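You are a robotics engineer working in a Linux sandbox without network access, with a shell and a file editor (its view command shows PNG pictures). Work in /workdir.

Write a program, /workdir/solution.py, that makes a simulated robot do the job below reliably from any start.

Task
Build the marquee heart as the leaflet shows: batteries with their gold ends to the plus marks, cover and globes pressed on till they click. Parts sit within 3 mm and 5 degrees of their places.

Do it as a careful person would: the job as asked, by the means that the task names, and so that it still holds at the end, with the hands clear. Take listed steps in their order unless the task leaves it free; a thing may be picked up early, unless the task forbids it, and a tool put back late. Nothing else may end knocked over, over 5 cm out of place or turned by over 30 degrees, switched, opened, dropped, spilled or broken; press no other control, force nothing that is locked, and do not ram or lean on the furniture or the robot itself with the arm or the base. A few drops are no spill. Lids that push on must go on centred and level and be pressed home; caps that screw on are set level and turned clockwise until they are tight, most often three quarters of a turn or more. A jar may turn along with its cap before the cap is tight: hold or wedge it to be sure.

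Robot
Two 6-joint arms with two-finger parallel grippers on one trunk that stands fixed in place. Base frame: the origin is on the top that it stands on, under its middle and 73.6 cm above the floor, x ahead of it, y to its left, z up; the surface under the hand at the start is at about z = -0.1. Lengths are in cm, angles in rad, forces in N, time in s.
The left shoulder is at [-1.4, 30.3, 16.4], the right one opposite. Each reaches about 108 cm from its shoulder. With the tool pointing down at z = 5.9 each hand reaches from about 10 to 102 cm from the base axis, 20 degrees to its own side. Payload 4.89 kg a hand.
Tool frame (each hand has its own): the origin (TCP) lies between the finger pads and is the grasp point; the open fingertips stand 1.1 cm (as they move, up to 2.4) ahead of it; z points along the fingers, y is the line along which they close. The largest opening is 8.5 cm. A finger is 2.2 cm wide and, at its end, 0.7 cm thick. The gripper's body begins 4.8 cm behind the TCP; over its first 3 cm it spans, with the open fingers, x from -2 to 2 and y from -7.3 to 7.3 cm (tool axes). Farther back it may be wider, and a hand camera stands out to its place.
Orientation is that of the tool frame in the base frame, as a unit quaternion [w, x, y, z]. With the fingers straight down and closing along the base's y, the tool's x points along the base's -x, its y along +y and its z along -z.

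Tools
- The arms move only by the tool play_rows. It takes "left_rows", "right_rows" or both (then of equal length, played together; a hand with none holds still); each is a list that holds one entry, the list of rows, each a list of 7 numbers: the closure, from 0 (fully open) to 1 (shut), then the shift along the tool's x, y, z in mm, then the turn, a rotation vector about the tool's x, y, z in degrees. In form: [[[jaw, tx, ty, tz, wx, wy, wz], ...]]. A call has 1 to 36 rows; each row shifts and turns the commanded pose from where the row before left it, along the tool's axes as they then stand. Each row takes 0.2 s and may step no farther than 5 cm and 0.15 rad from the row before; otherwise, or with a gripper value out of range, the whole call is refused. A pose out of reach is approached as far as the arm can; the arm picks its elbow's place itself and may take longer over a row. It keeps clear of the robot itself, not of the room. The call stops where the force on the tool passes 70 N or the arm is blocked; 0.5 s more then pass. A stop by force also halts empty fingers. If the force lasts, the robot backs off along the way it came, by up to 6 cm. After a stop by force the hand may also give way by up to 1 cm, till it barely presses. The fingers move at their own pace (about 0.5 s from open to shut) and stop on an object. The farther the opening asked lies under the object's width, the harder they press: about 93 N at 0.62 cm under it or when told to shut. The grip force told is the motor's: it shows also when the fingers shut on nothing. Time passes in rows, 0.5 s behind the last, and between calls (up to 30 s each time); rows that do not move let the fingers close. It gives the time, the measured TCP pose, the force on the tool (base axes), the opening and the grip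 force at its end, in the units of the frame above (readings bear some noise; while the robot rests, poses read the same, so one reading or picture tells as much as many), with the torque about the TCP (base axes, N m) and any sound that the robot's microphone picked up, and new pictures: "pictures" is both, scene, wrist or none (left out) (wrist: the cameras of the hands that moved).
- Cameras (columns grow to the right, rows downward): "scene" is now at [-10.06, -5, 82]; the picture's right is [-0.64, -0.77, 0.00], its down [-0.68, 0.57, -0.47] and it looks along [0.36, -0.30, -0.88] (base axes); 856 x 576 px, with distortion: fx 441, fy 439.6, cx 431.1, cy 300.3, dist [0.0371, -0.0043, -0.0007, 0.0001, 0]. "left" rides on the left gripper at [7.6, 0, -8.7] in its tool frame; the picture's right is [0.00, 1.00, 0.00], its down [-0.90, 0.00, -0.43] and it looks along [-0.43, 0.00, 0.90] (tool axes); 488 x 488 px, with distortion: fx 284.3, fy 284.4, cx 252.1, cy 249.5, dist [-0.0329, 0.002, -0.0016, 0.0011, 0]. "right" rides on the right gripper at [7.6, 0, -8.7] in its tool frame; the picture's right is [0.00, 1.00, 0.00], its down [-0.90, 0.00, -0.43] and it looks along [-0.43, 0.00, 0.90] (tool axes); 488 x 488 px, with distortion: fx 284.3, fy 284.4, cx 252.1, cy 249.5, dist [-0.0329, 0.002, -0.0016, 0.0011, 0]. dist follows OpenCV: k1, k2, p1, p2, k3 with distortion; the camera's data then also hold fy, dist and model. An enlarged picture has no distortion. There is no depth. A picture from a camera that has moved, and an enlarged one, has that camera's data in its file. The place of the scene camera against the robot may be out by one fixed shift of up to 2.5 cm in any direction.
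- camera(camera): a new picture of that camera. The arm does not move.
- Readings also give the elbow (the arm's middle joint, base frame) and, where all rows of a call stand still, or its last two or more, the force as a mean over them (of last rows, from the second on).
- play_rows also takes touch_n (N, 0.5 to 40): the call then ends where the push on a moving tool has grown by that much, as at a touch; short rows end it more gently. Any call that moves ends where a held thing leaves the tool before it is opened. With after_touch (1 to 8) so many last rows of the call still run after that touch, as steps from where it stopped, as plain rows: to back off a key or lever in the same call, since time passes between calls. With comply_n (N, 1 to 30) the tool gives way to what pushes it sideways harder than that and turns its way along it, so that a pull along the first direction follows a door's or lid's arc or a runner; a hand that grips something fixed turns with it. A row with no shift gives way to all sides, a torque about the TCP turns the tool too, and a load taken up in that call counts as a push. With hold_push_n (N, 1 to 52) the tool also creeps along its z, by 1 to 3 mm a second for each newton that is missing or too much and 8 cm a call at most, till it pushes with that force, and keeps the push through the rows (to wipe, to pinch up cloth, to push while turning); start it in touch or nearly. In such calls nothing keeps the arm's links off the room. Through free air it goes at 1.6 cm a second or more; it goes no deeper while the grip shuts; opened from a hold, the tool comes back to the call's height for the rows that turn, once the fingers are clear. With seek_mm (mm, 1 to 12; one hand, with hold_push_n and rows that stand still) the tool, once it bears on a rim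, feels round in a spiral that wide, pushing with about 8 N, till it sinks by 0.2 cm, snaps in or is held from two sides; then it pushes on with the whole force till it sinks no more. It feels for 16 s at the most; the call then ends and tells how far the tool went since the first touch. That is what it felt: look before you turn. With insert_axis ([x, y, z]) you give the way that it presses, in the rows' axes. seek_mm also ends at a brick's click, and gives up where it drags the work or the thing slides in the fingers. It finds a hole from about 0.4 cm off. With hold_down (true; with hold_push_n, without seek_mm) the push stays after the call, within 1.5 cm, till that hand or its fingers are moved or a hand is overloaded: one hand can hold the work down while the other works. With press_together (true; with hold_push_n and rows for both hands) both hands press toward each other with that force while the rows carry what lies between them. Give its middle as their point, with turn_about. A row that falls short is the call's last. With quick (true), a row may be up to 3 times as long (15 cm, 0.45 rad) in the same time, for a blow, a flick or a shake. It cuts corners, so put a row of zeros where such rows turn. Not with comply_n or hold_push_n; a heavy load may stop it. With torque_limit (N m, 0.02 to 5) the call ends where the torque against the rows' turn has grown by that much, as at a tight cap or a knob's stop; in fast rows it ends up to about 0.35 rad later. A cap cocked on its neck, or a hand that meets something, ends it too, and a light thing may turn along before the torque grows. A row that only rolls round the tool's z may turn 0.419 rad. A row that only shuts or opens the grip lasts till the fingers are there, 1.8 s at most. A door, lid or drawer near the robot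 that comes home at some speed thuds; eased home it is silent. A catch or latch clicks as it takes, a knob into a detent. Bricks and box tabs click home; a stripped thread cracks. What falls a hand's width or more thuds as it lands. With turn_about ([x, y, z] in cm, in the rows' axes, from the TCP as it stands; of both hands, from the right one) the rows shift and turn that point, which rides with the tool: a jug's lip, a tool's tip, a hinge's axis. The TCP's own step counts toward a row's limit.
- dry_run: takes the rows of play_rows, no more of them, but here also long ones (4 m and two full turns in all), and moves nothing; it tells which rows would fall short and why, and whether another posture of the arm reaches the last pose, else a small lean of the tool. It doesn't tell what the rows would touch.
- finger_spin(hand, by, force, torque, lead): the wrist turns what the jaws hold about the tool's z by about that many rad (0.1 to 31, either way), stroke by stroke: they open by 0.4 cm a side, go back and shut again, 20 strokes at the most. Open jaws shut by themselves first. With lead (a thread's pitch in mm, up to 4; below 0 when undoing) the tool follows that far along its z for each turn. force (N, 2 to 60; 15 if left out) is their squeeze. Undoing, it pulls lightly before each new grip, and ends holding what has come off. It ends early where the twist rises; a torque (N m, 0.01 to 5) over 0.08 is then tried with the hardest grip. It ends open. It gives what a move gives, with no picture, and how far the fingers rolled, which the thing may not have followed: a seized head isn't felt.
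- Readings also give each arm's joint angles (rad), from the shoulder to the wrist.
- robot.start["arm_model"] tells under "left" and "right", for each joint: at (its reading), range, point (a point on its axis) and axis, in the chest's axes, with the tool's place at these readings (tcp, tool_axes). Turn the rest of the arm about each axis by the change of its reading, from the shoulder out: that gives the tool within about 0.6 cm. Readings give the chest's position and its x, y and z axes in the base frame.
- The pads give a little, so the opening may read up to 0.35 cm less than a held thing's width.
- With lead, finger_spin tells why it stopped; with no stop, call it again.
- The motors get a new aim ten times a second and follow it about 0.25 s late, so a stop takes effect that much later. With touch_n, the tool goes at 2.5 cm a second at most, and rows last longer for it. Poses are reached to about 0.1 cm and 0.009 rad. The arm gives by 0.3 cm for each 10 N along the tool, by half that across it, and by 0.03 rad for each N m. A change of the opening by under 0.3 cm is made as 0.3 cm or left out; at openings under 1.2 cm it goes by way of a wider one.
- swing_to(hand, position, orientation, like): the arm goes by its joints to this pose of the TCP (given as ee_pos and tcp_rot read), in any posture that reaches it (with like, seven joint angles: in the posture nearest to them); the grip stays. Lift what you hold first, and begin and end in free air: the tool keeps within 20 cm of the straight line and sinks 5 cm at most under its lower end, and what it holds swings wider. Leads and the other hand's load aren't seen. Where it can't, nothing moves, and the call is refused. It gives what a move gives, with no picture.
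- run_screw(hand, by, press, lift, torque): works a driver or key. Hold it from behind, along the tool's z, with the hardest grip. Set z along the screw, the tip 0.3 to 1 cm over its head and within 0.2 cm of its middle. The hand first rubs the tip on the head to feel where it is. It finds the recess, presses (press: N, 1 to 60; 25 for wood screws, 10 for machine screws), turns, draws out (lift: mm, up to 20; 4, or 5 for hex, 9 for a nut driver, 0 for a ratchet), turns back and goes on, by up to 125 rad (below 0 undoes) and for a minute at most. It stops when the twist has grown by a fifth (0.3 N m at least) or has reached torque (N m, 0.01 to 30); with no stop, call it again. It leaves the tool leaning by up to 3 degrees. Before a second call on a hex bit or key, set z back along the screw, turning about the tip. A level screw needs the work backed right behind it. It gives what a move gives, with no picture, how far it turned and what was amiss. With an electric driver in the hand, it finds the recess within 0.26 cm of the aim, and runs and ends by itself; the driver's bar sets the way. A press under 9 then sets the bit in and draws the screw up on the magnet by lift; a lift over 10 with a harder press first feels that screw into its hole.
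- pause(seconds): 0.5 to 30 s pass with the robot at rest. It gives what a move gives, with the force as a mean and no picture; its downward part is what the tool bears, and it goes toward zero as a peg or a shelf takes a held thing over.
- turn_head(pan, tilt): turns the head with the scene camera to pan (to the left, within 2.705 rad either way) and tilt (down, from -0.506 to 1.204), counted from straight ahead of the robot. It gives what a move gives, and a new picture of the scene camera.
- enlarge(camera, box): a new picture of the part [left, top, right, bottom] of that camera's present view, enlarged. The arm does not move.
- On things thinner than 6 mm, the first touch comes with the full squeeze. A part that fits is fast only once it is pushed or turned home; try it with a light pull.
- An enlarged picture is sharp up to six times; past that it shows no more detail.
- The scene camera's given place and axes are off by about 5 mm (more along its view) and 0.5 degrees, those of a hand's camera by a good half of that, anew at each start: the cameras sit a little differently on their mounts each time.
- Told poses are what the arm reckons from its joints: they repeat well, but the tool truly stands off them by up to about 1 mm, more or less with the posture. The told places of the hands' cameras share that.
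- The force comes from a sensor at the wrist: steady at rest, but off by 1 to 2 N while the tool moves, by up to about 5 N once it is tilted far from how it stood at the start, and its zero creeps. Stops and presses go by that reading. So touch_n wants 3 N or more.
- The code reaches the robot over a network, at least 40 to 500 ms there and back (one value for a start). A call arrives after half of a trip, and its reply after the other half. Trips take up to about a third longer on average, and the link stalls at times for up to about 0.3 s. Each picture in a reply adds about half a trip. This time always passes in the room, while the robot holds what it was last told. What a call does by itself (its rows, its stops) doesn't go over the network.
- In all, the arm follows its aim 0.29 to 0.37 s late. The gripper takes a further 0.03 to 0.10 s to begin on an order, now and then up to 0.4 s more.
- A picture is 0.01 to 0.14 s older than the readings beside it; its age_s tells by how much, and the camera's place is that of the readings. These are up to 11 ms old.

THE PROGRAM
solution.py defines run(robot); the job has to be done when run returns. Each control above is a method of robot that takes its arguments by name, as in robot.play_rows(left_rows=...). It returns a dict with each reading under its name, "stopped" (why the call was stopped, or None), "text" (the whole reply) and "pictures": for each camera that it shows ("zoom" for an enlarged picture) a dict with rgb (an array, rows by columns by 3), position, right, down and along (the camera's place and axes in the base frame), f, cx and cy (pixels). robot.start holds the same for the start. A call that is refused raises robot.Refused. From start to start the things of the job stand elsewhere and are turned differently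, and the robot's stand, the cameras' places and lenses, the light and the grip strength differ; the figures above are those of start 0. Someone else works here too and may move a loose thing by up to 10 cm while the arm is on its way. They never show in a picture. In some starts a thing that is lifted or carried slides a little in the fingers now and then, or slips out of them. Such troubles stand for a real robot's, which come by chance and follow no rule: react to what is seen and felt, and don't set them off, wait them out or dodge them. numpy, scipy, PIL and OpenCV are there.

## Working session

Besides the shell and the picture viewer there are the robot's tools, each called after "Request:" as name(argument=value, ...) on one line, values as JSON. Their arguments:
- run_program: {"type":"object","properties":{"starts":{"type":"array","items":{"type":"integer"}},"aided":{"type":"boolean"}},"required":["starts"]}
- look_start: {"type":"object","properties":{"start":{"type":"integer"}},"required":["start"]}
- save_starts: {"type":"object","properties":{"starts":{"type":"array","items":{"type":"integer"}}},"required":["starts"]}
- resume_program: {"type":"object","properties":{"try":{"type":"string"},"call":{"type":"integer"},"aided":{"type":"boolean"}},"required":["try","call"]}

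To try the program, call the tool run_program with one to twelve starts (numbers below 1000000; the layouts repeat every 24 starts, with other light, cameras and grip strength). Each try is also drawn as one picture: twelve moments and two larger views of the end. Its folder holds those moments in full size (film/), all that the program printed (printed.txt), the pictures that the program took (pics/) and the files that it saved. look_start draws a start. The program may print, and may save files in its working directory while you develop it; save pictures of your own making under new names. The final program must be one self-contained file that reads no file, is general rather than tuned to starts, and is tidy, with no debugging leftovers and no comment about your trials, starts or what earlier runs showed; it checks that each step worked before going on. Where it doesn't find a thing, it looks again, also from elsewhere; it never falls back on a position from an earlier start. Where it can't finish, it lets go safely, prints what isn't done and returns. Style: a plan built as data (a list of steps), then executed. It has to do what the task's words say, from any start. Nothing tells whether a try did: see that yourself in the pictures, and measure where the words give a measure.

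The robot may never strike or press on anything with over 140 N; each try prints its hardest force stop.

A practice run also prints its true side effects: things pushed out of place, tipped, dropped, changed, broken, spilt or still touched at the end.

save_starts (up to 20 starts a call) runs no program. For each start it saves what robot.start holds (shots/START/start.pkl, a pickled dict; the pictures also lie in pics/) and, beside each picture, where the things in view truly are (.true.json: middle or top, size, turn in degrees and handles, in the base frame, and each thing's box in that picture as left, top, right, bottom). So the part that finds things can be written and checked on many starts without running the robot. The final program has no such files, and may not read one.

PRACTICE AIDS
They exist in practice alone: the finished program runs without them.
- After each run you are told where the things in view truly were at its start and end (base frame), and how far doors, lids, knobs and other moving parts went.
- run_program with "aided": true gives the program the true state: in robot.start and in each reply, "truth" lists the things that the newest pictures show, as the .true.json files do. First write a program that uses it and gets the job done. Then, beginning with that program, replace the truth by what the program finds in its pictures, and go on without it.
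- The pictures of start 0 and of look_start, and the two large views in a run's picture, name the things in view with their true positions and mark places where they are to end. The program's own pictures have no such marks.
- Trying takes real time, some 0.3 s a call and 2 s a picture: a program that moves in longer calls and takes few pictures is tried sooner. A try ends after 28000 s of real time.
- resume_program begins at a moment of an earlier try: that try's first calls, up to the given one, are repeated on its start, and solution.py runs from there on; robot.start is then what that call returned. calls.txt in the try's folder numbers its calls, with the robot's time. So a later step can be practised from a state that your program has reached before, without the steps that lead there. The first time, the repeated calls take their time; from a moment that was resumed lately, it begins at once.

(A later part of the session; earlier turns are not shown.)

View /workdir/pics/a.png

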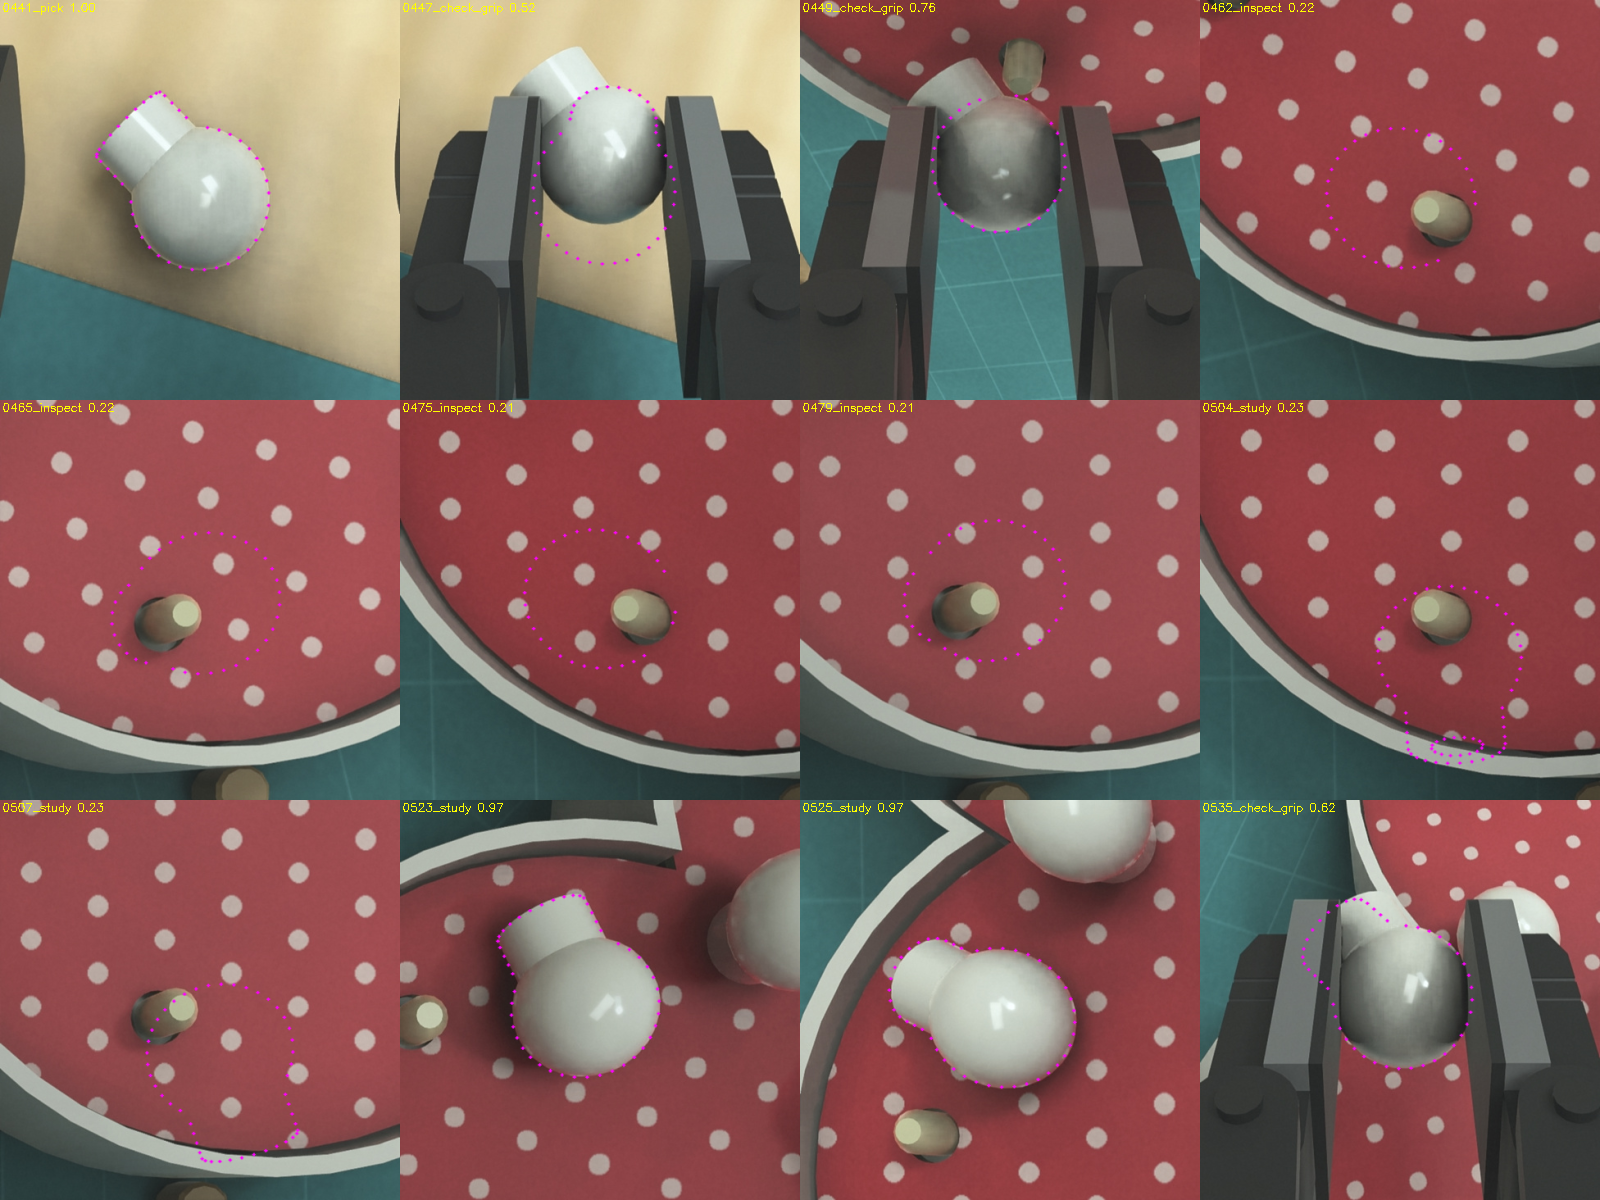

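View /workdir/runs/030_start70/film.png

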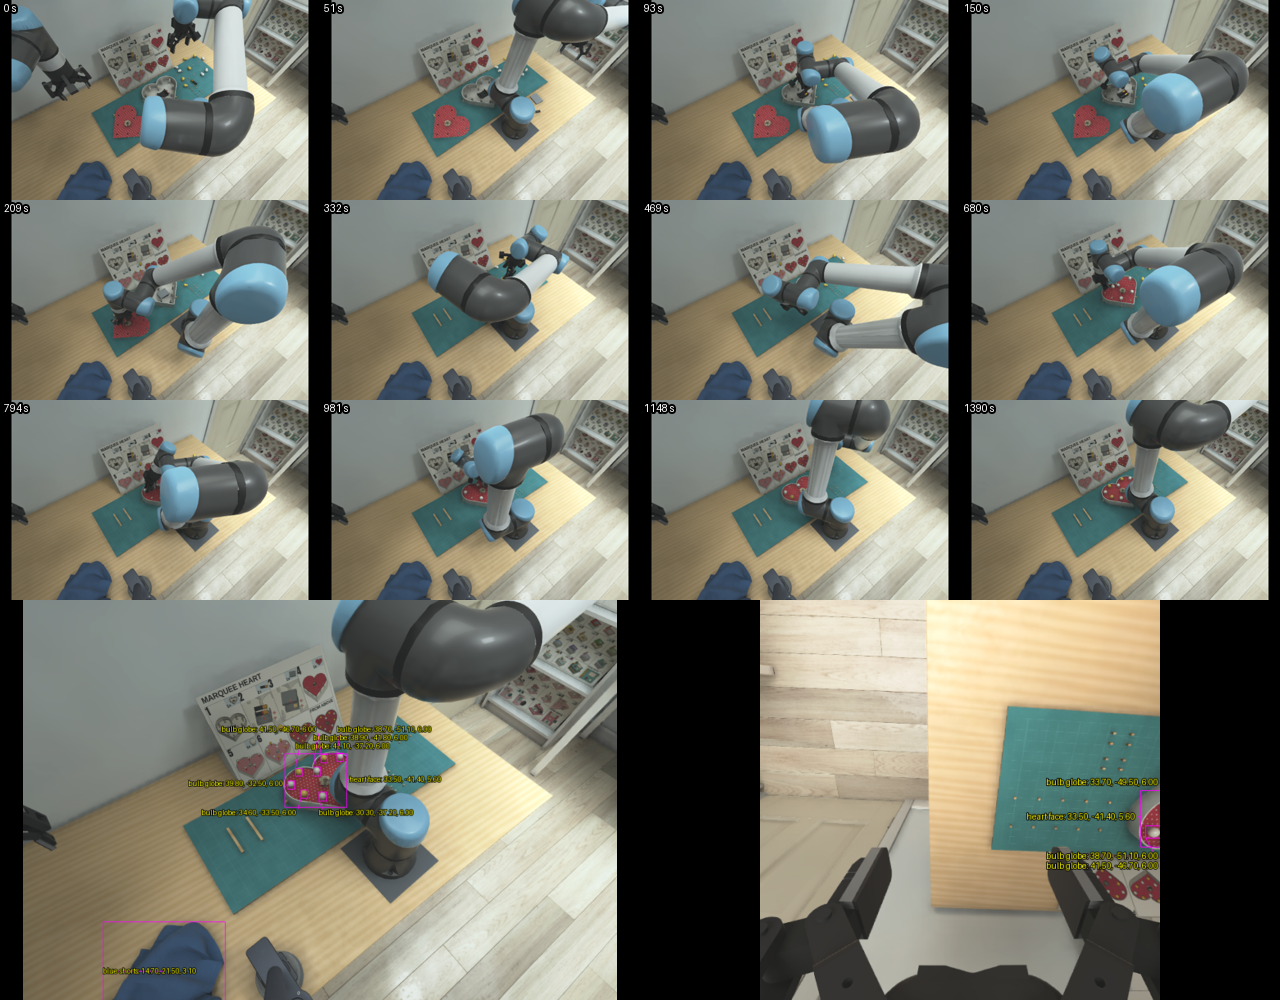

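```bash
cd /workdir && cat src/30_bench.py src/40_looking.py
```

```text
# ---------------------------------------------------------------- the workplace

BOARD_MIDDLE, BOARD_HALF = np.array([-1.0, 0, 0]), np.array([16.0, 42.0])
TABLE_MIDDLE, TABLE_HALF = np.array([-11.0, 0, 0]), np.array([45.0, 59.0])
SHELL_BODY = np.vstack(
    [balls(middles(strokes(heart(6.44, z), step=0.4))[::2], 0.3) for z in (0.6, 1.5, 2.4, 3.3)]
    + [balls(middles(strokes(heart(6.44, SHELL_RIM - 0.17), step=0.3)), 0.28)]
    + [balls(at_height(POSTS, z), r) for z, r in ((1, 0.65), (1.9, 0.65), (2.8, 0.65), (3.9, 0.3), (4.5, 0.3))]
    + [balls(grid(np.linspace(-2.1, 2.1, 9), (-2.78, 2.78), (1.4, BOX_TOP - 0.2)), 0.2),
       balls(grid(np.linspace(-2.1, 2.1, 9), (-1.6, 1.6), [1.05]), 0.2)])
BOARD_BODY = np.vstack([
    balls(grid((1, 8), -17.5 - 5.2 * np.arange(5), [0.33]), 0.4),                            # pegs for the globes
    balls(grid((-6.55, -8.45, -11.55, -13.45), (-17.55, -17.85, -21.15, -21.45), (0.3, 0.62)), 0.28),   # cradles
    balls(at_height(mirrored((3.5, 12.6), (-6.5, 5.8), (10.7, 5.4)), 0.7), 0.6),             # pegs round the shell
    balls(grid(np.linspace(-3.3, 5.5, 10), (25.3, 34.7), [0.4]), 0.5),                       # rails for the face
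    balls(BOARD_MIDDLE + middles(strokes(rectangle(*(BOARD_HALF - 0.25), -0.25), step=0.5)), 0.35)])
WALLS = balls(np.vstack([grid([40], np.arange(-72, 97, 8), np.arange(0, 72, 8)),
                         grid(np.arange(-16, 40, 8), [103], np.arange(0, 72, 8))]), 6.0)
LEAFLET_SLOPE, LEAFLET_HALF = 60 * DEG, np.array([14.9, 21.0])
LEAFLET_LINES = strokes(rectangle(*LEAFLET_HALF), step=1.0)
LEAFLET_BODY = np.vstack([balls(grid(np.linspace(-13.4, 14, 16), np.linspace(-20.2, 20.2, 22), [-0.8]), 1.1),
                          balls(grid(np.linspace(-2, 10, 4), (-18.5, 18.5), (-4, -8)), 2.8)])


def beyond(middle, half, points):
    """How far the points lie outside a level rectangle."""
    return (np.abs(points - middle)[..., :2] - half).max(-1)


@dataclass(eq=False)
class Part:
    kind: Kind
    frame: np.ndarray
    measured: bool = False
    doubt: float = 0.0

    @property
    def position(self):
        return self.frame[:3, 3]

    @property
    def body(self):
        return carried(self.frame, self.kind.body) + (0, 0, 0, 0 if self.measured else 0.25)

    def is_near(self, point):
        return length(self.position - point) < self.kind.span / 4

    def hides(self, point, eye):
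        """Whether some of this part lies on the line of sight through the point."""
        body = carried(self.frame, self.kind.body)
        return bool((length(np.cross(body[:, :3] - eye, unit(point - eye))) < body[:, 3] + 0.1).any())


@dataclass
class Mishap:
    """A failure to fetch a part."""
    hand: Hand
    kind: Kind
    place: np.ndarray
    not_there: bool


class Bench:
    """What the robot knows of its workplace, and the steps that are done.

    kit is the kit's frame as the shell has it, and board the same frame as the board under it has it.
    """

    def __init__(self, robot):
        self.left, self.right = self.hands = [Hand(robot, name, self) for name in ('left', 'right')]
        self.kit = self.board = self.leaflet = None
        self.plus_marks, self.loose, self.done, self.mishaps = [], [], [], []

    def other(self, hand):
        return self.left if hand is self.right else self.right

    def fitted(self):
        return [Part(step.kind, self.kit @ step.seat, measured=True) for step in self.done]

    def is_fitted(self, kind):
        return any(step.kind is kind for step in self.done)

    def move_kit(self, kit):
        """The shell can shift a little between its pegs, or ride up on one; any other move is the board's."""
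        self.kit = kit
        if length(kit[:2, 3] - self.board[:2, 3]) > 0.6 and between(kit[:3, 2], EZ) < 1.5 * DEG:
            self.board = kit

    def off_board(self, points):
        return beyond(BOARD_MIDDLE, BOARD_HALF, apply(inverse(self.board), points))

    def floor(self, points):
        """The height of what lies under each point: table, board, shell or face."""
        points = np.atleast_2d(points)
        if self.kit is None:
            return np.full(len(points), 15.0)
        z = self.board[2, 3] - BOARD_THICKNESS * (self.off_board(points) > 0.15)
        local = apply(inverse(self.kit), points)
        near = np.flatnonzero(length(local[:, :2]) < 13.5)
        inside = near[depth_in(RIM_INSIDE, local[near]) > 0]
        z[inside] = points[inside, 2] - local[inside, 2] + (FACE_TOP if self.is_fitted(FACE) else SHELL_FLOOR)
        return z

    def furniture(self):
        """Balls that cover all that stands fast."""
        if self.kit is None:
            return HEAD_STAND
        return np.vstack([HEAD_STAND, carried(self.kit, SHELL_BODY), carried(self.board, BOARD_BODY),
                          carried(self.board, WALLS), carried(self.leaflet, LEAFLET_BODY),
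                          *(part.body for part in self.fitted() if part.kind is not BATTERY)])

    def clutter(self, but=None):
        """Balls that cover the loose parts, save those that are most likely not there."""
        return np.vstack([NO_BALLS] + [part.body for part in self.loose if part is not but and part.doubt < 1.3])

    def obstacles(self, hand):
        return np.vstack([self.furniture(), self.other(hand).outline(), self.clutter()])

    def in_sight(self, eye, target):
        """Whether nothing that stands fast, and neither arm's base, hides the target."""
        bases = [balls(np.linspace(hand.linkage.shoulder * (1, 1, 0), hand.linkage.shoulder + 4 * EZ, 6), 7.0)
                 for hand in self.hands]
        line = target + np.arange(1.8, length(eye - target), 0.8)[:, None] * unit(eye - target)
        return ball_gap(balls(line, 0.7), np.vstack([self.furniture(), *bases])) > 0

    def on_leaflet(self, eye, point):
        sheet = np.append(LEAFLET_HALF, 0.1)
        eye, point = apply(inverse(self.leaflet), [eye, point])
        return bool(behind_box(eye, point + 0.04 * (point - eye), -sheet, sheet))

    def before_shell(self, eye, point):
        eye, point = apply(inverse(self.kit), [eye, point])
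        line = [eye + (point - eye) * (z - eye[2]) / (point[2] - eye[2]) for z in (point[2], SHELL_RIM)]
        return depth_in(RIM_OUTSIDE, line).max() > -0.5

    def sightings(self, view, missing=None):
        """The loose parts that a view shows. A kind that is missing is looked for more eagerly."""
        found, charts = [], {}
        for kind, z in product(KINDS, (0.7, FACE_TOP + 1) if self.is_fitted(FACE) else (0.7,)):
            charts[z, kind.cell] = charts.get((z, kind.cell)) or Chart(view, self.kit[2, 3] + z, kind.cell)
            for frame, score in charts[z, kind.cell].matches(kind.plan, kind.yaws, 0.33 if kind is missing else 0.48):
                if kind is BATTERY and not has_its_colours(kind, view, frame):
                    frame = nudged(frame, (0, 0, 0, 0, 0, np.pi))
                if not view.shows(frame[:3, 3], 6) or not has_its_colours(kind, view, frame):
                    continue
                height = self.floor(frame[:3, 3])[0] + kind.rest
                position = view.on_level(view.project(frame[:3, 3]), height)
                on_shell = self.before_shell(view.eye, position)
                if (abs(height - frame[2, 3]) < 2
                        and beyond(TABLE_MIDDLE, TABLE_HALF, apply(inverse(self.board), position)) < 0
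                        and not self.on_leaflet(view.eye, position)
                        and (kind is missing or self.is_fitted(FACE) or not on_shell)
                        and not any(other.hides(position, view.eye) for other in found + self.fitted())):
                    on_fixture = on_shell or ball_gap(balls(position, 0.2), self.furniture()) < 0
                    doubt = (5 * max(0.7 - score, 0) + 1.5 * (on_fixture and kind is not FACE)
                             + 0.015 * max(self.off_board(position), 0))
                    found.append(Part(kind, pose(position, frame[:3, :3]), doubt=doubt))
        return found

    def note(self, parts):
        """Adds sightings to the loose parts; one that lies where a like part is known is that part."""
        for part in parts:
            for old in self.loose[:]:
                if old.kind is part.kind and old not in parts and old.is_near(part.position):
                    self.loose.remove(old)
                    part.doubt = min(part.doubt, old.doubt)
            self.loose.append(part)

    def mishaps_with(self, part):
        return [mishap for mishap in self.mishaps if mishap.kind is part.kind and part.is_near(mishap.place)]

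    def doubt(self, part):
        """What speaks against going for a part: a poor sighting, and failures at its place."""
        return part.doubt + sum(2.5 if mishap.not_there else 0.4 for mishap in self.mishaps_with(part))
# ---------------------------------------------------------------- looking

WORK_AHEAD = 36.0                     # how far ahead of the robot the search for the shell begins
PARKING_HEIGHT = 38.0
CALIBRATION_LOOKS = ((85, 25, -22), (85, 25, 22), (0, -15, 0), (0, 55, 0), (-85, 25, -22), (-85, 25, 22))
SURVEY = ((0, 32), (3, 0), (4, -22), (4, -42), (-19, -40), (-19, -18))
WIDER_SURVEY = ((-20, 6), (-20, 30), (-38, -46), (-38, -22), (-38, 14), (20, -36), (20, -52), (12, -10),
                (12, 12), (20, 36), (0, 48), (0, 16), (-4, 0), (-6, -16), (-6, -52))


class Lookout:
    """Finds and measures things with the camera of the working hand."""

    def __init__(self, robot):
        self.robot, self.bench = robot, Bench(robot)
        self.hand = self.bench.right

    def park(self, hand, work_y):
        """Takes a hand well to its own side of the work."""
        side = np.sign(hand.linkage.shoulder[1])
        y = side * np.clip(side * work_y + 62, 20, 90)
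        x = hand.linkage.shoulder[0] + np.sqrt(max(36 ** 2 - (y - hand.linkage.shoulder[1]) ** 2, 15 ** 2))
        if length(hand.aim[:3, 3] - (x, y, PARKING_HEIGHT)) > 7:
            hand.travel_to_any(pose((x + ahead, y, PARKING_HEIGHT), attitude(0)) for ahead in (0, 6))

    def find_shell(self):
        """Looks along the table, starting where the head looks, till the shell shows."""
        scene, hand = self.robot.start['pictures']['scene'], self.hand
        gaze = View(scene, camera_pose(scene)).on_level((scene['cx'], scene['cy']), 0)
        for aside, yaw in ((-8, 0), (-24, 0), (10, 0), (-8, -1), (-42, -0.5), (28, 0.5), (46, 0.5)):
            target = (WORK_AHEAD, gaze[1] + aside, 0)
            self.park(self.bench.other(hand), target[1])
            if not hand.travel_to_any(hand.viewpoint(target, 50, yaw + k, 15 * DEG) for k in (0, 0.8, -0.8)):
                continue
            view = hand.picture(target)
            chart = Chart(view, SHELL_RIM + 0.4, 0.45)
            for frame, _ in chart.matches(strokes(RIM_OUTSIDE, step=0.5), np.arange(120) * 3 * DEG, 0.55)[:3]:
                if (view.tone(apply(frame, ring(5)))[1] > RED[0, 1]) == self.bench.is_fitted(FACE):
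                    kit, _ = fit_outline([view], self.shell_outline, shifted(frame, -SHELL_RIM * EZ),
                                         (1, 0.6, 0.4), (1, 1, 1, 0.003, 0.003, 0.1))
                    self.bench.kit = self.bench.board = kit
                    return
        raise Setback('the heart shell is nowhere to be seen')

    def find_leaflet(self):
        bench, hand = self.bench, self.hand
        target = apply(bench.kit, (20, 0, 5))
        guesses = [bench.kit @ pose((23.9, y, 12.5), turn(-LEAFLET_SLOPE * EY)) for y in np.arange(-9, 9.1, 1.5)]
        bench.leaflet = guesses[len(guesses) // 2]
        if hand.travel_to_any(hand.viewpoint(target, 48, 0, lean * DEG, raised=16 * DEG) for lean in (0, 15)):
            view = hand.picture(target)
            fits = [fit_outline([view], lambda eye: LEAFLET_LINES, guess, (1.2, 0.6, 0.3),
                                (0.3, 1, 0.3, 0.01, 0.002, 0.01)) for guess in guesses]
            bench.leaflet = max(fits, key=lambda fit: fit[1])[0]

    def find_plus_marks(self, views):
        """Sees at which end of each battery slot its red plus mark lies."""
        def redness(place):
            return sum(view.tone(apply(self.bench.kit, place + ring(0.15)))[1] for view in views)

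        self.bench.plus_marks = [max(at_height(mirrored((x, PLUS_ASIDE)), SHELL_FLOOR), key=redness) for x in SLOTS]

    def shell_outline(self, eye):
        if self.bench.is_fitted(FACE):
            return RIM_LINES[RIM_LINES[:, 6] > 0]
        return RIM_LINES if self.bench.is_fitted(COVER) else open_shell_outline(eye)

    def calibrate(self):
        """Looks at the shell from several sides, to learn its pose and how the camera sits on the hand."""
        bench, hand, views = self.bench, self.hand, []
        centre = bench.kit[:3, 3]
        outward = heading(centre - hand.linkage.shoulder)
        for yaw, lean, aside in np.array(CALIBRATION_LOOKS) * DEG:
            if hand.travel_to_any(hand.viewpoint(centre, distance, outward + yaw + more * DEG, lean, aside)
                                  for more in (0, 25, -25, 50, -50, 90, -90) for distance in (30, 36)):
                views.append(hand.picture(centre + 3 * EZ, 32))
        if len(views) < 4:
            raise Setback(f'the {hand.name} hand cannot look at the shell')
        before = views[0].frame
        kit, share = fit_outline(views, self.shell_outline, bench.kit, (1, 0.6, 0.4, 0.25, 0.15, 0.15),
                                 (1, 1, 1, 0.002, 0.002, 0.1), calibrate=True)
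        if share < 0.6:
            raise Setback('the shell does not fit its pictures')
        bench.kit, bench.board = kit, kit @ inverse(bench.kit) @ bench.board
        hand.correction = hand.correction @ inverse(before) @ views[0].frame
        bare = middles(strokes(heart(6.44, SHELL_RIM))) if bench.is_fitted(FACE) else ring(5.5, SHELL_FLOOR)
        hand.white = np.median([view.tone(apply(kit, bare)) for view in views], 0)
        return views

    def follow_shell(self, views, lift=0.003):
        """Corrects the shell's pose by these views; it counts as tilted only if need be. Returns whether it shows."""
        for reaches, spread in (((0.3, 0.15, 0.15), (0.3, 0.3, lift, 0.0003, 0.0003, 0.02)),
                                (np.geomspace(2.2, 0.13, 12), (1, 1, 1, 0.05, 0.05, 0.1))):
            kit, share = fit_outline(views, self.shell_outline, self.bench.kit, reaches, spread)
            if share > 0.55:
                self.bench.move_kit(kit)
                return True
        return False

    def check_shell(self):
        """Measures the shell again; if it is not where it was, looks for it."""
        views, centre = [], apply(self.bench.kit, (0, 0, SHELL_RIM + 2))
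        for _ in range(2):
            if self.turn_to(centre, 28, 24, views):
                views.append(self.hand.picture(centre, 28))
        if not self.follow_shell(views, lift=0.1):
            self.find_shell()
            self.calibrate()
        return views

    def take_over(self, hand):
        """Makes this hand the working one, if it can measure the shell."""
        before = self.hand
        self.park(self.bench.other(hand), self.bench.kit[1, 3])
        if hand is before:
            return
        try:
            self.hand = hand
            if hand.white is None:
                self.calibrate()
            else:
                self.check_shell()
        except Setback:
            self.hand = before
            self.park(hand, self.bench.kit[1, 3])
            raise

    def turn_to(self, target, distance, span, apart=()):
        """Brings the camera where it sees span cm round the target, from another side than these views."""
        bench, hand = self.bench, self.hand
        now = heading(hand.aim[:3, 1]) - np.pi / 2
        ways = sorted(product((0, 45, -45, 90, -90, 135, -135, 180), (25, 0, 48), (-22, 22, 0), (0, 7, 16)),
                      key=lambda way: abs(way[0]) / 60 + abs(way[1] - 25) / 30 + (way[2] == 0) / 4 + way[3] / 7)

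        def poses():
            for yaw, lean, aside, more in ways:
                tool = hand.viewpoint(target, distance + more, now + yaw * DEG, lean * DEG, aside * DEG)
                view = hand.view_from(tool)
                if (all(between(view.eye - target, other.eye - target) > 30 * DEG for other in apart)
                        and view.shows(target + ring(0.4 * span)).all() and bench.in_sight(view.eye, target)):
                    yield tool

        return any(hand.travel_to_any(poses(), 2.0, elbowroom) for elbowroom in (2.5, 0.5))

    def survey(self, spots, missing=None):
        """Looks at each spot of the table, or only till a part of the missing kind shows."""
        bench = self.bench
        for spot in spots:
            target = apply(bench.board, (*spot, 0))
            if self.turn_to(target + 5 * EZ, 27, 28):
                bench.note(bench.sightings(self.hand.picture(target), missing))
            if any(part.kind is missing and bench.doubt(part) < 0.5 for part in bench.loose):
                return

    def find(self, kind):
        """The most promising loose part of a kind; searches the table if none is known."""
        bench = self.bench
        if not any(part.kind is kind and bench.doubt(part) < 2 for part in bench.loose):
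            here = apply(inverse(bench.kit), self.hand.aim[:3, 3])[:2]
            self.survey([here, *sorted(SURVEY + WIDER_SURVEY, key=lambda spot: length(spot - here))], kind)
        known = [part for part in bench.loose if part.kind is kind]
        if not known:
            raise Setback(f'no {kind.name} is to be seen')
        return min(known, key=lambda part: bench.doubt(part) + 0.01 * length(part.position - bench.kit[:3, 3]))

    def study(self, part):
        """Measures a loose part from two sides, and notes its neighbours."""
        bench, hand, kind, views = self.bench, self.hand, part.kind, []
        for _ in range(2):
            if not self.turn_to(part.position, max(20, kind.span + 2), kind.span, views):
                raise Setback(f'the {hand.name} hand cannot look at the {kind.name}')
            if not views:
                seen = bench.sightings(hand.picture(part.position, kind.span + 20))
                same = [other for other in seen if other.kind is kind and other.is_near(part.position)]
                part.frame = same[0].frame if same else part.frame
                bench.loose = [old for old in bench.loose if length(old.position - part.position) > 6]
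                bench.note([other for other in seen if other not in same[:1]])
            views.append(hand.picture(part.position, kind.span))
        frame = seek_part(kind, views, part.frame, bench.floor(part.position + ring(kind.span / 3)).min())
        if frame is None:
            raise NotThere(f'no {kind.name} lies where one was seen')
        part.frame, part.measured, part.doubt = frame, True, 0.0
        for mishap in bench.mishaps_with(part):
            mishap.not_there = False
        bench.note([part])

    def inspect(self, step):
        """Measures a part in its seat. Returns its pose, or None if it is not there."""
        bench, hand, views, wide = self.bench, self.hand, [], []
        seat = bench.kit @ step.seat
        for _ in range(2):
            if not self.turn_to(seat[:3, 3], max(22, step.kind.span + 2), step.kind.span, views):
                raise Setback(f'the {hand.name} hand cannot look at {step.name}')
            views.append(hand.picture(seat[:3, 3], step.kind.span))
            wide.append(hand.picture(bench.kit[:3, 3], 32))
        if not self.follow_shell(wide):
            self.check_shell()
        frame, share = refit_part(step.kind, views, bench.kit @ step.seat, step.kind.seated_outline)
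        there = share > 0.3 and any(has_its_colours(step.kind, view, frame) for view in views)
        return frame if there else None

    def sits(self, step, frame):
        seat = self.bench.kit @ step.seat
        return (frame is not None and length(frame[:3, 3] - seat[:3, 3]) < 0.24
                and step.kind.skew(frame, seat) < 4 * DEG)

    def review(self):
        """Looks over the finished heart, and strikes off each globe that has left its seat."""
        bench, views = self.bench, self.check_shell()
        for step in [step for step in bench.done if isinstance(step.kind, Globe)]:
            frame, share = refit_part(step.kind, views, bench.kit @ step.seat, step.kind.seated_outline)
            if not (share > 0.4 and self.sits(step, frame)) and self.inspect(step) is None:
                bench.done.remove(step)
        return True
```

```bash
cd /workdir && cat src/20_arm.py; cat dev/mk.sh; grep -h "check_grip" runs/030_*/log.txt runs/026_*/log.txt | grep -v dry_run | sed -E 's/.*check_grip ([a-z ]+) ([0-9.]+) at.* ([0-9.]+)deg.*/\3 \2 \1/' | sort -n | tail -30
```

```text
# ---------------------------------------------------------------- the arms

WRIST_OFFSET, UPPER_ARM, FOREARM, WRIST_LINK, TOOL_LENGTH = 13.4, 42.5, 39.2, 10.0, 24.2
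ELBOW_FOLDED = 2.775                  # bent farther, the forearm would meet the upper arm
FULL_GAP = 8.5
PAD_HALF_WIDTH = 1.1
STIFFNESS = 32.0                      # N per cm that the arm gives
PLUMB_LEAN = 25.5 * DEG               # the lean at which the hand camera looks straight down
ROW_SHIFT, ROW_TURN = 4.6, 0.14
HEAD_STAND = np.vstack([balls(np.vstack([ring(3.2, z, 12) for z in (0, 2, 4, 5.5)]), 2.0),
                        balls(np.linspace((-8, 0, 9), (5, 0, 9), 8), 3.2),
                        balls(np.linspace((0, 0, 9), (-14.5, 0, 72), 30), 1.6),
                        balls([(-12, 0, 80)], 11.0)])


def fingertip(gap):
    """How far the fingertips stand ahead of the TCP at this opening."""
    return np.interp(gap, [0, 2, 3.5, 5, 6, 7, 8.5], [2.42, 2.40, 2.29, 2.09, 1.90, 1.64, 1.10])


def gripper_boxes(gap):
    """The gripper as boxes (low and high corners) in tool axes, for one of its mirrored halves."""
    half, tip = gap / 2, fingertip(gap)
    return np.array([
        [(-1.1, half, tip - 4.2), (1.1, half + 0.68, tip)],
        [(-0.9, half, tip - 4.4), (0.9, half + 1.35, tip - 0.7)],
        [(-1.4, half, -4.8), (1.4, half + 2.0, tip - 3.6)],
        [(-1.95, max(half - 0.6, 0), -4.8), (1.95, half + 3.4, tip - 4.4)],
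        [(-2.0, 3.0, -10.0), (2.0, 6.3 + 0.13 * gap, -3.8)],
        [(-2.0, 0.0, -10.0), (2.0, 3.0, -4.8)],
        [(-3.8, 0.0, -14.5), (3.8, 4.2, -9.6)],
        [(-5.6, 0.0, -11.9), (-3.0, 1.9, -8.0)],
        [(3.0, 0.0, -12.5), (9.9, 1.7, -8.0)]])


class Linkage:
    """Kinematics and rough shape of one arm. The left arm is the mirror image of the right."""

    def __init__(self, model, chest):
        self.shoulder = np.add(chest, model['point'][0])
        self.mirror = np.diag([1.0, -np.sign(self.shoulder[1]), 1.0])
        self.limits = np.delete(np.array(model['range']), 2, axis=0)

    @staticmethod
    def _axes(q):
        out, side = level(q[0]), level(q[0] + np.pi / 2)
        upper, fore, link = (out * np.sin(a) + EZ * np.cos(a)
                             for a in (q[1], q[1] + q[2], q[1] + q[2] - q[3] + np.pi / 2))
        along = np.cos(q[4]) * side + np.sin(q[4]) * np.cross(side, link)
        return side, upper, fore, link, along

    def tool(self, q):
        side, upper, fore, link, z = self._axes(q)
        x = -link * np.cos(q[5]) - np.cross(z, link) * np.sin(q[5])
        tcp = (WRIST_OFFSET * side + UPPER_ARM * upper + FOREARM * fore
               + WRIST_LINK * link + TOOL_LENGTH * z)
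        return pose(self.shoulder + self.mirror @ tcp,
                    self.mirror @ np.c_[x, np.cross(z, x), z] @ self.mirror)

    def joints(self, tool, slack=0.05):
        """The elbow-up joint angles for a tool pose, or None where it is out of reach."""
        axes = self.mirror @ tool[:3, :3] @ self.mirror
        x, z = axes[:, 0], axes[:, 2]
        wrist = self.mirror @ (tool[:3, 3] - self.shoulder) - TOOL_LENGTH * z
        radius = np.hypot(*wrist[:2])
        if radius < WRIST_OFFSET + 3:
            return None
        pan = heading(wrist) - np.arcsin(WRIST_OFFSET / radius)
        out, side = level(pan), level(pan + np.pi / 2)
        if abs(z @ side) > 0.94:
            return None
        link = unit(np.cross(z, side))
        reach, rise = (wrist - WRIST_LINK * link) @ out, wrist[2] - WRIST_LINK * link[2]
        cosine = (reach ** 2 + rise ** 2 - UPPER_ARM ** 2 - FOREARM ** 2) / (2 * UPPER_ARM * FOREARM)
        if not -1 < cosine < np.cos(0.3 + slack):
            return None
        elbow = np.arccos(cosine)
        lift = np.arctan2(reach, rise) - np.arctan2(FOREARM * np.sin(elbow), UPPER_ARM + FOREARM * cosine)
        pitch = lift + elbow + np.arctan2(link[2], link @ out)
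        q = np.array([pan, lift, elbow, pitch, np.arccos(z @ side),
                      np.arctan2(-x @ np.cross(z, link), -x @ link)])
        inside = (q > self.limits[:, 0] + slack) & (q < self.limits[:, 1] - slack)
        return q if inside.all() else None

    def shape(self, q):
        """Balls that cover the base with the upper arm, the forearm, and the wrist."""
        side, upper, fore, link, z = self._axes(q)
        elbow = UPPER_ARM * upper
        knuckle = elbow + FOREARM * fore
        wrist = knuckle + WRIST_OFFSET * side + WRIST_LINK * link

        def rods(*items):
            return np.vstack([balls(self.shoulder + np.linspace(a, b, int(length(b - a) / 3) + 2)
                                    @ self.mirror, radius) for a, b, radius in items])

        return (rods((-17 * EZ, -15 * EZ, 7.6), (-12 * EZ, 2 * EZ, 6.3), (0 * side, 16 * side, 6.5),
                     (13.8 * side, elbow + 13.8 * side, 5.4), (elbow, elbow + 14.5 * side, 6.5)),
                rods((elbow + 0.7 * side, knuckle + 0.7 * side, 4.3)),
                rods((knuckle - 2 * side, knuckle + WRIST_OFFSET * side, 4.3),
                     (wrist - 12.5 * link, wrist, 4.3), (wrist - 2.5 * z, wrist + 9 * z, 4.2)))


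def ball_gap(a, b):
    if not len(a) or not len(b):
        return np.inf
    return (length(a[:, None, :3] - b[None, :, :3]) - a[:, None, 3] - b[None, :, 3]).min()


def gripper_gap(tool, gap, obstacles):
    """The least distance between the gripper and a set of balls."""
    if not len(obstacles):
        return np.inf
    local = apply(inverse(tool), obstacles[:, :3])
    local[:, 1] = np.abs(local[:, 1])
    boxes = gripper_boxes(gap)
    outside = np.maximum(boxes[:, 0] - local[:, None], local[:, None] - boxes[:, 1])
    distance = length(np.maximum(outside, 0)) + np.minimum(outside.max(-1), 0)
    return (distance - obstacles[:, 3:]).min()


def gripper_corners(tool, gap):
    boxes = gripper_boxes(gap)
    corners = np.where(grid(*[(0, 1)] * 3) > 0, boxes[:, 1:], boxes[:, :1]).reshape(-1, 3)
    return apply(tool, np.vstack([corners, corners * (1, -1, 1)]))


class Hand:
    """One arm with its gripper and camera."""

    def __init__(self, robot, name, bench):
        self.robot, self.name, self.bench = robot, name, bench
        self.linkage = Linkage(robot.start['arm_model'][name], robot.start['chest position'])
        self.reply = robot.start
        self.aim = self.measured()
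        self.opening = FULL_GAP
        self.load = NO_BALLS
        self.clicks = 0
        self.white = None
        self.correction = np.eye(4)
        self.lens = robot.start['pictures'][name]
        self.mount, self.mount_count = inverse(self.aim) @ camera_pose(self.lens), 1

    def ask(self, control, **arguments):
        try:
            return getattr(self.robot, control)(**arguments)
        except self.robot.Refused as refusal:
            raise Setback(f'{control} was refused: {refusal}') from refusal

    # ---- readings

    def read(self, what):
        return np.array(self.reply[f'{self.name}_{what}'], float)

    def measured(self):
        return pose(self.read('ee_pos'), Rotation.from_quat(np.roll(self.read('tcp_rot'), -1)).as_matrix())

    @property
    def gap(self):
        return float(self.read('finger_gap'))

    @property
    def q(self):
        return np.delete(self.read('joint angles'), 2)

    def outline(self):
        """Balls that cover this whole arm, for the other arm to keep clear of."""
        gripper = balls(apply(self.aim, [(0, 0, -2), (0, 0, -8), (5, 0, -10)]), 7.5)
        return np.vstack([*self.linkage.shape(self.q), gripper])

    # ---- pictures

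    def picture(self, target, span=np.inf):
        """A picture from the hand camera, enlarged to span cm around the target."""
        wide = self.view_from(self.aim)
        rows, columns = wide.rgb.shape[:2]
        size = int(np.clip(span * wide.scale(target), columns / 6, min(rows, columns)))
        corner = np.clip(np.round(wide.project(target) - size / 2), 0, (columns - size, rows - size))
        box = [int(v) for v in (*corner, *(corner + size))]
        data = self.ask('enlarge', camera=self.name, box=box)['pictures']['zoom']
        told = camera_pose(data)
        self.mount_count += 1
        self.mount = blend(self.mount, inverse(self.measured()) @ told, 1 / self.mount_count)
        view = View(data, told @ self.correction)
        view.tool, view.gap, view.white = told @ inverse(self.mount), self.gap, self.white
        if length(view.tool[:3, 3] - self.aim[:3, 3]) < 0.25 and length(self.read('force')) < 6:
            self.aim = view.tool
        return view

    def view_from(self, tool):
        """The hand camera as it would stand at a tool pose."""
        view = View(self.lens, tool @ self.mount @ self.correction)
        view.tool, view.gap = tool, self.gap
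        return view

    def viewpoint(self, target, distance, yaw, lean=PLUMB_LEAN, aside=0.0, raised=10 * DEG):
        """The tool pose that shows the target by these angles aside from and above the picture's middle."""
        sight = distance * unit([np.tan(aside), -np.tan(raised), 1])
        return pinned(attitude(yaw, lean), apply(self.mount, sight), target)

    # ---- planning

    def clearance(self, tool, obstacles, gap=None, slack=0.08):
        """Room left at a pose: round the gripper, under it, and round the arm.

        The gripper counts as it is now, with its load, or else empty at the given gap.
        """
        q = self.linkage.joints(tool, slack)
        if q is None:
            return -np.inf, -np.inf, -np.inf
        load = carried(tool, self.load if gap is None else NO_BALLS)
        gap = max(self.gap, self.opening) if gap is None else gap
        root, forearm, wrist = self.linkage.shape(q)
        near = obstacles[length(obstacles[:, :3] - apply(tool, (0, 0, -5))) - obstacles[:, 3] < 22]
        around = min(gripper_gap(tool, gap, near), ball_gap(load, near))
        lowest = np.vstack([gripper_corners(tool, gap), load[:, :3] - load[:, 3:] * EZ])
        under = (lowest[:, 2] - self.bench.floor(lowest)).min()
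        links = np.vstack([root[root[:, 2] > 22], forearm, wrist])
        tall = obstacles[obstacles[:, 2] + obstacles[:, 3] > links[:, 2].min() - 10]
        arm = min(ball_gap(links, tall) - 3.3, wrist[:, 2].min() - 10.5, ball_gap(wrist, root) - 2.5,
                  gripper_gap(tool, gap, root) - 1.8, gripper_gap(tool, gap, forearm),
                  gripper_gap(tool, gap, HEAD_STAND) - 1.0, ball_gap(load, root), 35 * (ELBOW_FOLDED - q[2]))
        return around, under, arm

    def elbowroom(self, tool):
        """Room left between the arm and the robot's own parts."""
        return self.clearance(tool, HEAD_STAND, 2.0)[2]

    def _crossing(self, start, end, style, roll):
        """Poses from start to end, or None. The joints turn evenly, the last one within this part of the way."""
        q0, q1 = self.linkage.joints(start, -0.02), self.linkage.joints(end, 0.0)
        if q0 is None or q1 is None:
            return None
        a, b = start[:3, 3] - self.linkage.shoulder, end[:3, 3] - self.linkage.shoulder

        def at(share):
            tool = self.linkage.tool(q0 + np.append([share] * 5, np.interp(share, roll, (0, 1))) * (q1 - q0))
            line = a + share * (b - a)
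            if style == 'arc':
                radius = (1 - share) * np.hypot(*a[:2]) + share * np.hypot(*b[:2])
                line[:2] = radius * level(heading(a) + share * (heading(b) - heading(a)))[:2]
            return tool if style == 'joints' else pose(self.linkage.shoulder + line, tool[:3, :3])

        count = int(max(length(b - a) / 3.8, np.abs(q1 - q0).max() / 0.13)) + 1
        return [at(k / count) for k in range(1, count)] + [end]

    def allowed(self, path):
        """Asks the robot whether it would follow the path to its end."""
        path = spaced(self.aim, path, 50.0, 1.0)
        path = path[::-(len(path) // 36 + 1)][::-1]
        return not path or 'in reach' in self.ask('dry_run', **self._rows([self.aim, *path]))['text']

    def route(self, end):
        """A clear way from here to the pose, as a list of poses, or None."""
        obstacles = self.bench.obstacles(self)
        ends = [(tool[:3, 3], np.array(self.clearance(tool, obstacles, slack=-0.02))) for tool in (self.aim, end)]
        if any(room.min() == -np.inf for _, room in ends):
            return None
        wanted = np.array([1.8, 2.0, 0.5])

        def clear(path):
            before, tight = self.linkage.joints(self.aim, -0.02), False
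            for tool in spaced(self.aim, path, 2.0, 0.12):
                need = np.min([wanted] + [room - 0.25 + 0.15 * length(tool[:3, 3] - at) for at, room in ends], 0)
                q = self.linkage.joints(tool, 0.0)
                if q is None or np.abs(q - before).max() > 0.6:
                    return False
                room = np.array(self.clearance(tool, obstacles, slack=0.0))
                if (room < need).any():
                    return False
                before, tight = q, tight or room[2] < 4.5
            return not tight or self.allowed(path)

        def lifted(tool, height, away):
            """The pose, raised to this height and drawn away from the arm's own base."""
            out = self.linkage.mirror @ level(self.linkage.joints(tool, -0.02)[0])
            radius = length((tool[:3, 3] - self.linkage.shoulder)[:2])
            return shifted(tool, (height - tool[2, 3]) * EZ + 1.5 * max(away - radius, 0) * out)

        top = max(self.aim[2, 3], end[2, 3])
        for roll, away, rise in (*product([(0, 1)], [22], (None, 0, 4, 9, 16, 26)),
                                 *product([(0.6, 1), (0, 0.4), (0.35, 0.65)], [22], (None, 9)),
                                 *product([(0, 1)], (27, 32), (2, 5, 11))):
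            start, stop = (tool if rise is None else lifted(tool, top + rise, away) for tool in (self.aim, end))
            for style in ('line', 'arc', 'joints'):
                crossing = self._crossing(start, stop, style, roll)
                if crossing is not None and clear([start, *crossing, end]):
                    return [start, *crossing, end]
        return None

    # ---- moving

    def _rows(self, poses):
        closure = 1 - self.opening / FULL_GAP
        steps = [inverse(a) @ b for a, b in zip(poses, poses[1:])]
        rows = [[closure, *(10 * s[:3, 3]).tolist(), *(turn_vector(s[:3, :3]) / DEG).tolist()] for s in steps]
        return {f'{self.name}_rows': [rows]}

    def _send(self, poses, **options):
        self.reply = self.ask('play_rows', **self._rows(poses), **options)
        self.clicks += sum(line.startswith('heard') and ('snap' in line or 'click' in line)
                           for line in self.reply['text'].splitlines())

    def _is_at(self, tool, within):
        lag = inverse(self.measured()) @ tool
        give = 1.5 * length(self.read('force')) / STIFFNESS
        return length(lag[:3, 3]) < within + give and length(turn_vector(lag[:3, :3])) < 0.1

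    def _play(self, poses, **options):
        """Plays one row per pose. Returns whether an asked-for touch ended it."""
        for first in range(0, len(poses), 36):
            part = [self.aim, *poses[first:first + 36]]
            self._send(part, **options)
            if not self.reply['stopped'] and not self._is_at(part[-1], 0.25):
                self._send(part[-1:] * 4)
            now, stopped = self.measured(), self.reply['stopped']
            if stopped and 'as much as was asked' in stopped:
                line = spaced(part[0], part[1:], 0.02, 0.01)
                self.aim = min([part[0], *line], key=lambda tool: length(tool[:3, 3] - now[:3, 3]))
                return True
            if stopped or not self._is_at(part[-1], 0.5):
                self.aim = now
                raise Setback(f'the {self.name} arm stopped short: {stopped or "out of reach"}')
            self.aim = part[-1]
        return False

    def slide(self, *poses, step=ROW_SHIFT, **options):
        """Moves straight through the poses, by at most step cm a row."""
        return self._play(spaced(self.aim, poses, step, ROW_TURN) or [self.aim], **options)

    def travel(self, path):
        self.slide(*path)
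        self.aim = blend(self.aim, self.measured(), 0.5)

    def travel_to_any(self, poses, margin=1.5, elbowroom=0.5):
        """Goes to the first of the poses that is clear and has a clear way to it."""
        obstacles = self.bench.obstacles(self)

        def is_clear(tool):
            around, under, arm = self.clearance(tool, obstacles)
            return min(around, under) > margin and arm > elbowroom

        for tool in islice(filter(is_clear, poses), 8):
            path = self.route(tool)
            if path is not None:
                self.travel(path)
                return True
        return False

    def rise(self, height):
        """Goes up to this height, and as far away from the arm's base as the elbow needs."""
        climb, out = height - self.aim[2, 3], self.linkage.mirror @ level(self.q[0])
        if climb > 0.5:
            ends = [shifted(self.aim, climb * EZ + away * out) for away in (0, 2, 4, 7)]
            end = next((tool for tool in ends if self.elbowroom(tool) > 0), ends[0])
            self.slide(shifted(self.aim, min(climb, 3) * EZ), end, step=2.5)

    def jaws(self, opening):
        self.opening = float(np.clip(opening, 0, FULL_GAP))
        self._play([self.aim])


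def spaced(start, poses, shift, angle):
    """The path through the poses, cut into steps no longer than shift and angle."""
    result = []
    for end in poses:
        step = inverse(start) @ end
        size = max(length(step[:3, 3]) / shift, length(turn_vector(step[:3, :3])) / angle)
        if size > 1e-4:
            count = int(np.ceil(size))
            result += [blend(start, end, k / count) for k in range(1, count + 1)]
            start = end
    return result


#!/bin/sh
cd /workdir
python3 - "$@" <<'P'
import glob,sys
s='\n\n\n'.join(open(f).read().strip('\n') for f in sorted(glob.glob('src/*.py')))+'\n'
for a in sys.argv[1:]: s+=open(f'dev/{a}.py').read()
compile(s,'solution.py','exec'); open('solution.py','w').write(s)
P
python3 dev/chk.py | grep -E "UNDEF|Error" 
3.8 0.78 yellow globe
3.9 0.93 white globe
4.5 0.39 yellow globe
4.5 0.72 battery
4.9 1.00 white globe
5.0 0.89 yellow globe
5.3 0.80 white globe
5.3 0.96 white globe
5.4 0.94 white globe
5.9 0.96 white globe
6.1 0.38 yellow globe
6.4 0.94 yellow globe
6.7 0.97 white globe
6.8 0.97 yellow globe
6.9 0.91 yellow globe
7.1 0.90 white globe
7.1 0.95 white globe
9.0 0.76 white globe
9.4 1.00 yellow globe
9.5 0.97 yellow globe
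10.5 0.81 white globe
11.7 0.84 white globe
12.8 0.89 yellow globe
15.7 0.77 yellow globe
16.2 0.97 yellow globe
23.9 0.76 white globe
64.2 0.74 yellow globe
66.9 0.50 white globe
131.3 0.42 white globe
158.7 0.52 white globe
```

```bash
cd /workdir && grep -E "check_grip.* (64.2|66.9|15.7|16.2|12.8|11.7)deg" -B3 -A2 runs/030_*/log.txt runs/026_*/log.txt | grep -v dry_run | cut -c1-200; grep -h " grip " runs/030_*/log.txt | sed -E 's/.*lean (-?[0-9]+) .* w ([0-9.]+) .*/\2/' | sort | uniq -c
```

```text
runs/030_start55/log.txt-  378 study yellow globe 0.99 at [  4.28 -14.57   0.97] moved [0. 0. 0.] 8.3deg tilt 96
runs/030_start55/log.txt-  383 grip right yaw -127 lean 55 roll 0 w 3.17 open 4.37 cost 3.50
runs/030_start55/log.txt-  384 pick yellow globe 1.00 at [  4.31 -14.61   0.98] moved [ 0.02 -0.04  0.  ] 4.4deg tilt 92
runs/030_start55/log.txt:  390 check_grip yellow globe 0.77 at [-0.37  0.04  1.84] moved [0.09 0.04 0.09] 15.7deg tilt 96
runs/030_start55/log.txt-  390 SET DOWN
runs/030_start55/log.txt-  399 study yellow globe 1.00 at [ 11.79 -20.14   0.98] moved [-0.   -0.01  0.02] 21.6deg tilt 90
--
runs/030_start68/log.txt-  374 study white globe 1.00 at [ 16.24 -36.01   0.15] moved [0.   0.   0.02] 23.7deg tilt 90
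runs/030_start68/log.txt-  380 grip right yaw -178 lean 35 roll 0 w 3.10 open 4.30 cost 3.92
runs/030_start68/log.txt-  381 pick white globe 1.00 at [ 16.24 -36.05   0.15] moved [ 0.01 -0.04  0.  ] 0.1deg tilt 90
runs/030_start68/log.txt:  387 check_grip white globe 0.84 at [-0.41  0.28  1.72] moved [-0.01  0.28 -0.05] 11.7deg tilt 78
runs/030_start68/log.txt-  387 SET DOWN
runs/030_start68/log.txt-  396 study white globe 1.00 at [ -3.5  -31.45   1.05] moved [-0.   -0.01  0.02] 11.2deg tilt 91
--
runs/030_start70/log.txt-  818 study yellow globe 0.90 at [ 17.08 -32.39   0.06] moved [0.   0.01 0.01] 10.8deg tilt 91
runs/030_start70/log.txt-  824 grip right yaw -170 lean 18 roll 0 w 2.76 open 3.96 cost 3.64
runs/030_start70/log.txt-  825 pick yellow globe 0.87 at [ 17.1  -32.43   0.06] moved [ 0.02 -0.04  0.  ] 0.4deg tilt 90
runs/030_start70/log.txt:  831 check_grip yellow globe 0.89 at [-0.19  0.02  1.77] moved [-0.01  0.02  0.02] 12.8deg tilt 92
runs/030_start70/log.txt-  831 SET DOWN
runs/030_start70/log.txt-  840 study yellow globe 0.97 at [ -3.58 -33.68   0.99] moved [0.   0.   0.01] 8.2deg tilt 90
--
runs/030_start75/log.txt-  551 grip right yaw 94 lean 35 roll 0 w 2.76 open 3.96 cost 3.05
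runs/030_start75/log.txt-  552 pick yellow globe 1.00 at [  6.54 -16.25   0.99] moved [-0.03 -0.06  0.  ] 1.7deg tilt 88
runs/030_start75/log.txt-  558 check_grip yellow globe 0.39 at [-0.52  0.1   1.71] moved [-0.11  0.1  -0.08] 4.5deg tilt 92
runs/030_start75/log.txt:  558 check_grip yellow globe 0.97 at [-0.72  0.02  1.6 ] moved [-0.21 -0.08 -0.11] 16.2deg tilt 88
runs/030_start75/log.txt-  558 SET DOWN
runs/030_start75/log.txt-  569 study yellow globe 0.95 at [-11.92 -10.08   0.96] moved [-0.    0.    0.01] 5.3deg tilt 90
--
runs/026_start49/log.txt-  460 study white globe 1.00 at [ -5.97 -43.65   0.2 ] moved [-0.   -0.    0.01] 12.9deg tilt 124
runs/026_start49/log.txt-  464 grip right yaw 75 lean 45 roll 0 w 2.95 open 4.15 cost 3.55
runs/026_start49/log.txt-  465 pick white globe 0.98 at [ -6.01 -43.63   0.2 ] moved [-0.03  0.02 -0.  ] 0.3deg tilt 125
runs/026_start49/log.txt:  471 check_grip white globe 0.50 at [-0.68  0.3   1.35] moved [-0.21  0.3  -0.41] 66.9deg tilt 89
runs/026_start49/log.txt-  471 SET DOWN
runs/026_start49/log.txt-  480 study white globe 1.00 at [ -7.93 -34.13   1.05] moved [-0.01 -0.    0.02] 25.9deg tilt 124
--
runs/026_start54/log.txt-  574 grip right yaw -59 lean 56 roll 0 w 3.18 open 4.38 cost 7.72
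runs/026_start54/log.txt-  575 pick yellow globe 0.96 at [  6.14 -12.84   1.01] moved [ 0.01 -0.01 -0.  ] 0.4deg tilt 90
runs/026_start54/log.txt-  581 check_grip yellow globe 0.30 at [-0.46 -0.01  1.75] moved [ 0.   -0.01 -0.  ] 1.7deg tilt 90
runs/026_start54/log.txt:  581 check_grip yellow globe 0.74 at [ 1.42  0.05 -0.66] moved [ 1.88  0.06 -2.41] 64.2deg tilt 31
runs/026_start54/log.txt-  581 SET DOWN
runs/026_start54/log.txt-yellow globe 2: there is no free spot for the yellow globe
     28 1.43
    142 2.10
      1 2.12
     31 2.15
      1 2.17
      5 2.76
      1 2.96
     12 3.00
      1 3.10
      1 3.11
      1 3.14
      1 3.17
      1 3.18
      1 3.20
      1 3.36
      1 3.38
      1 5.18
     12 6.50
```

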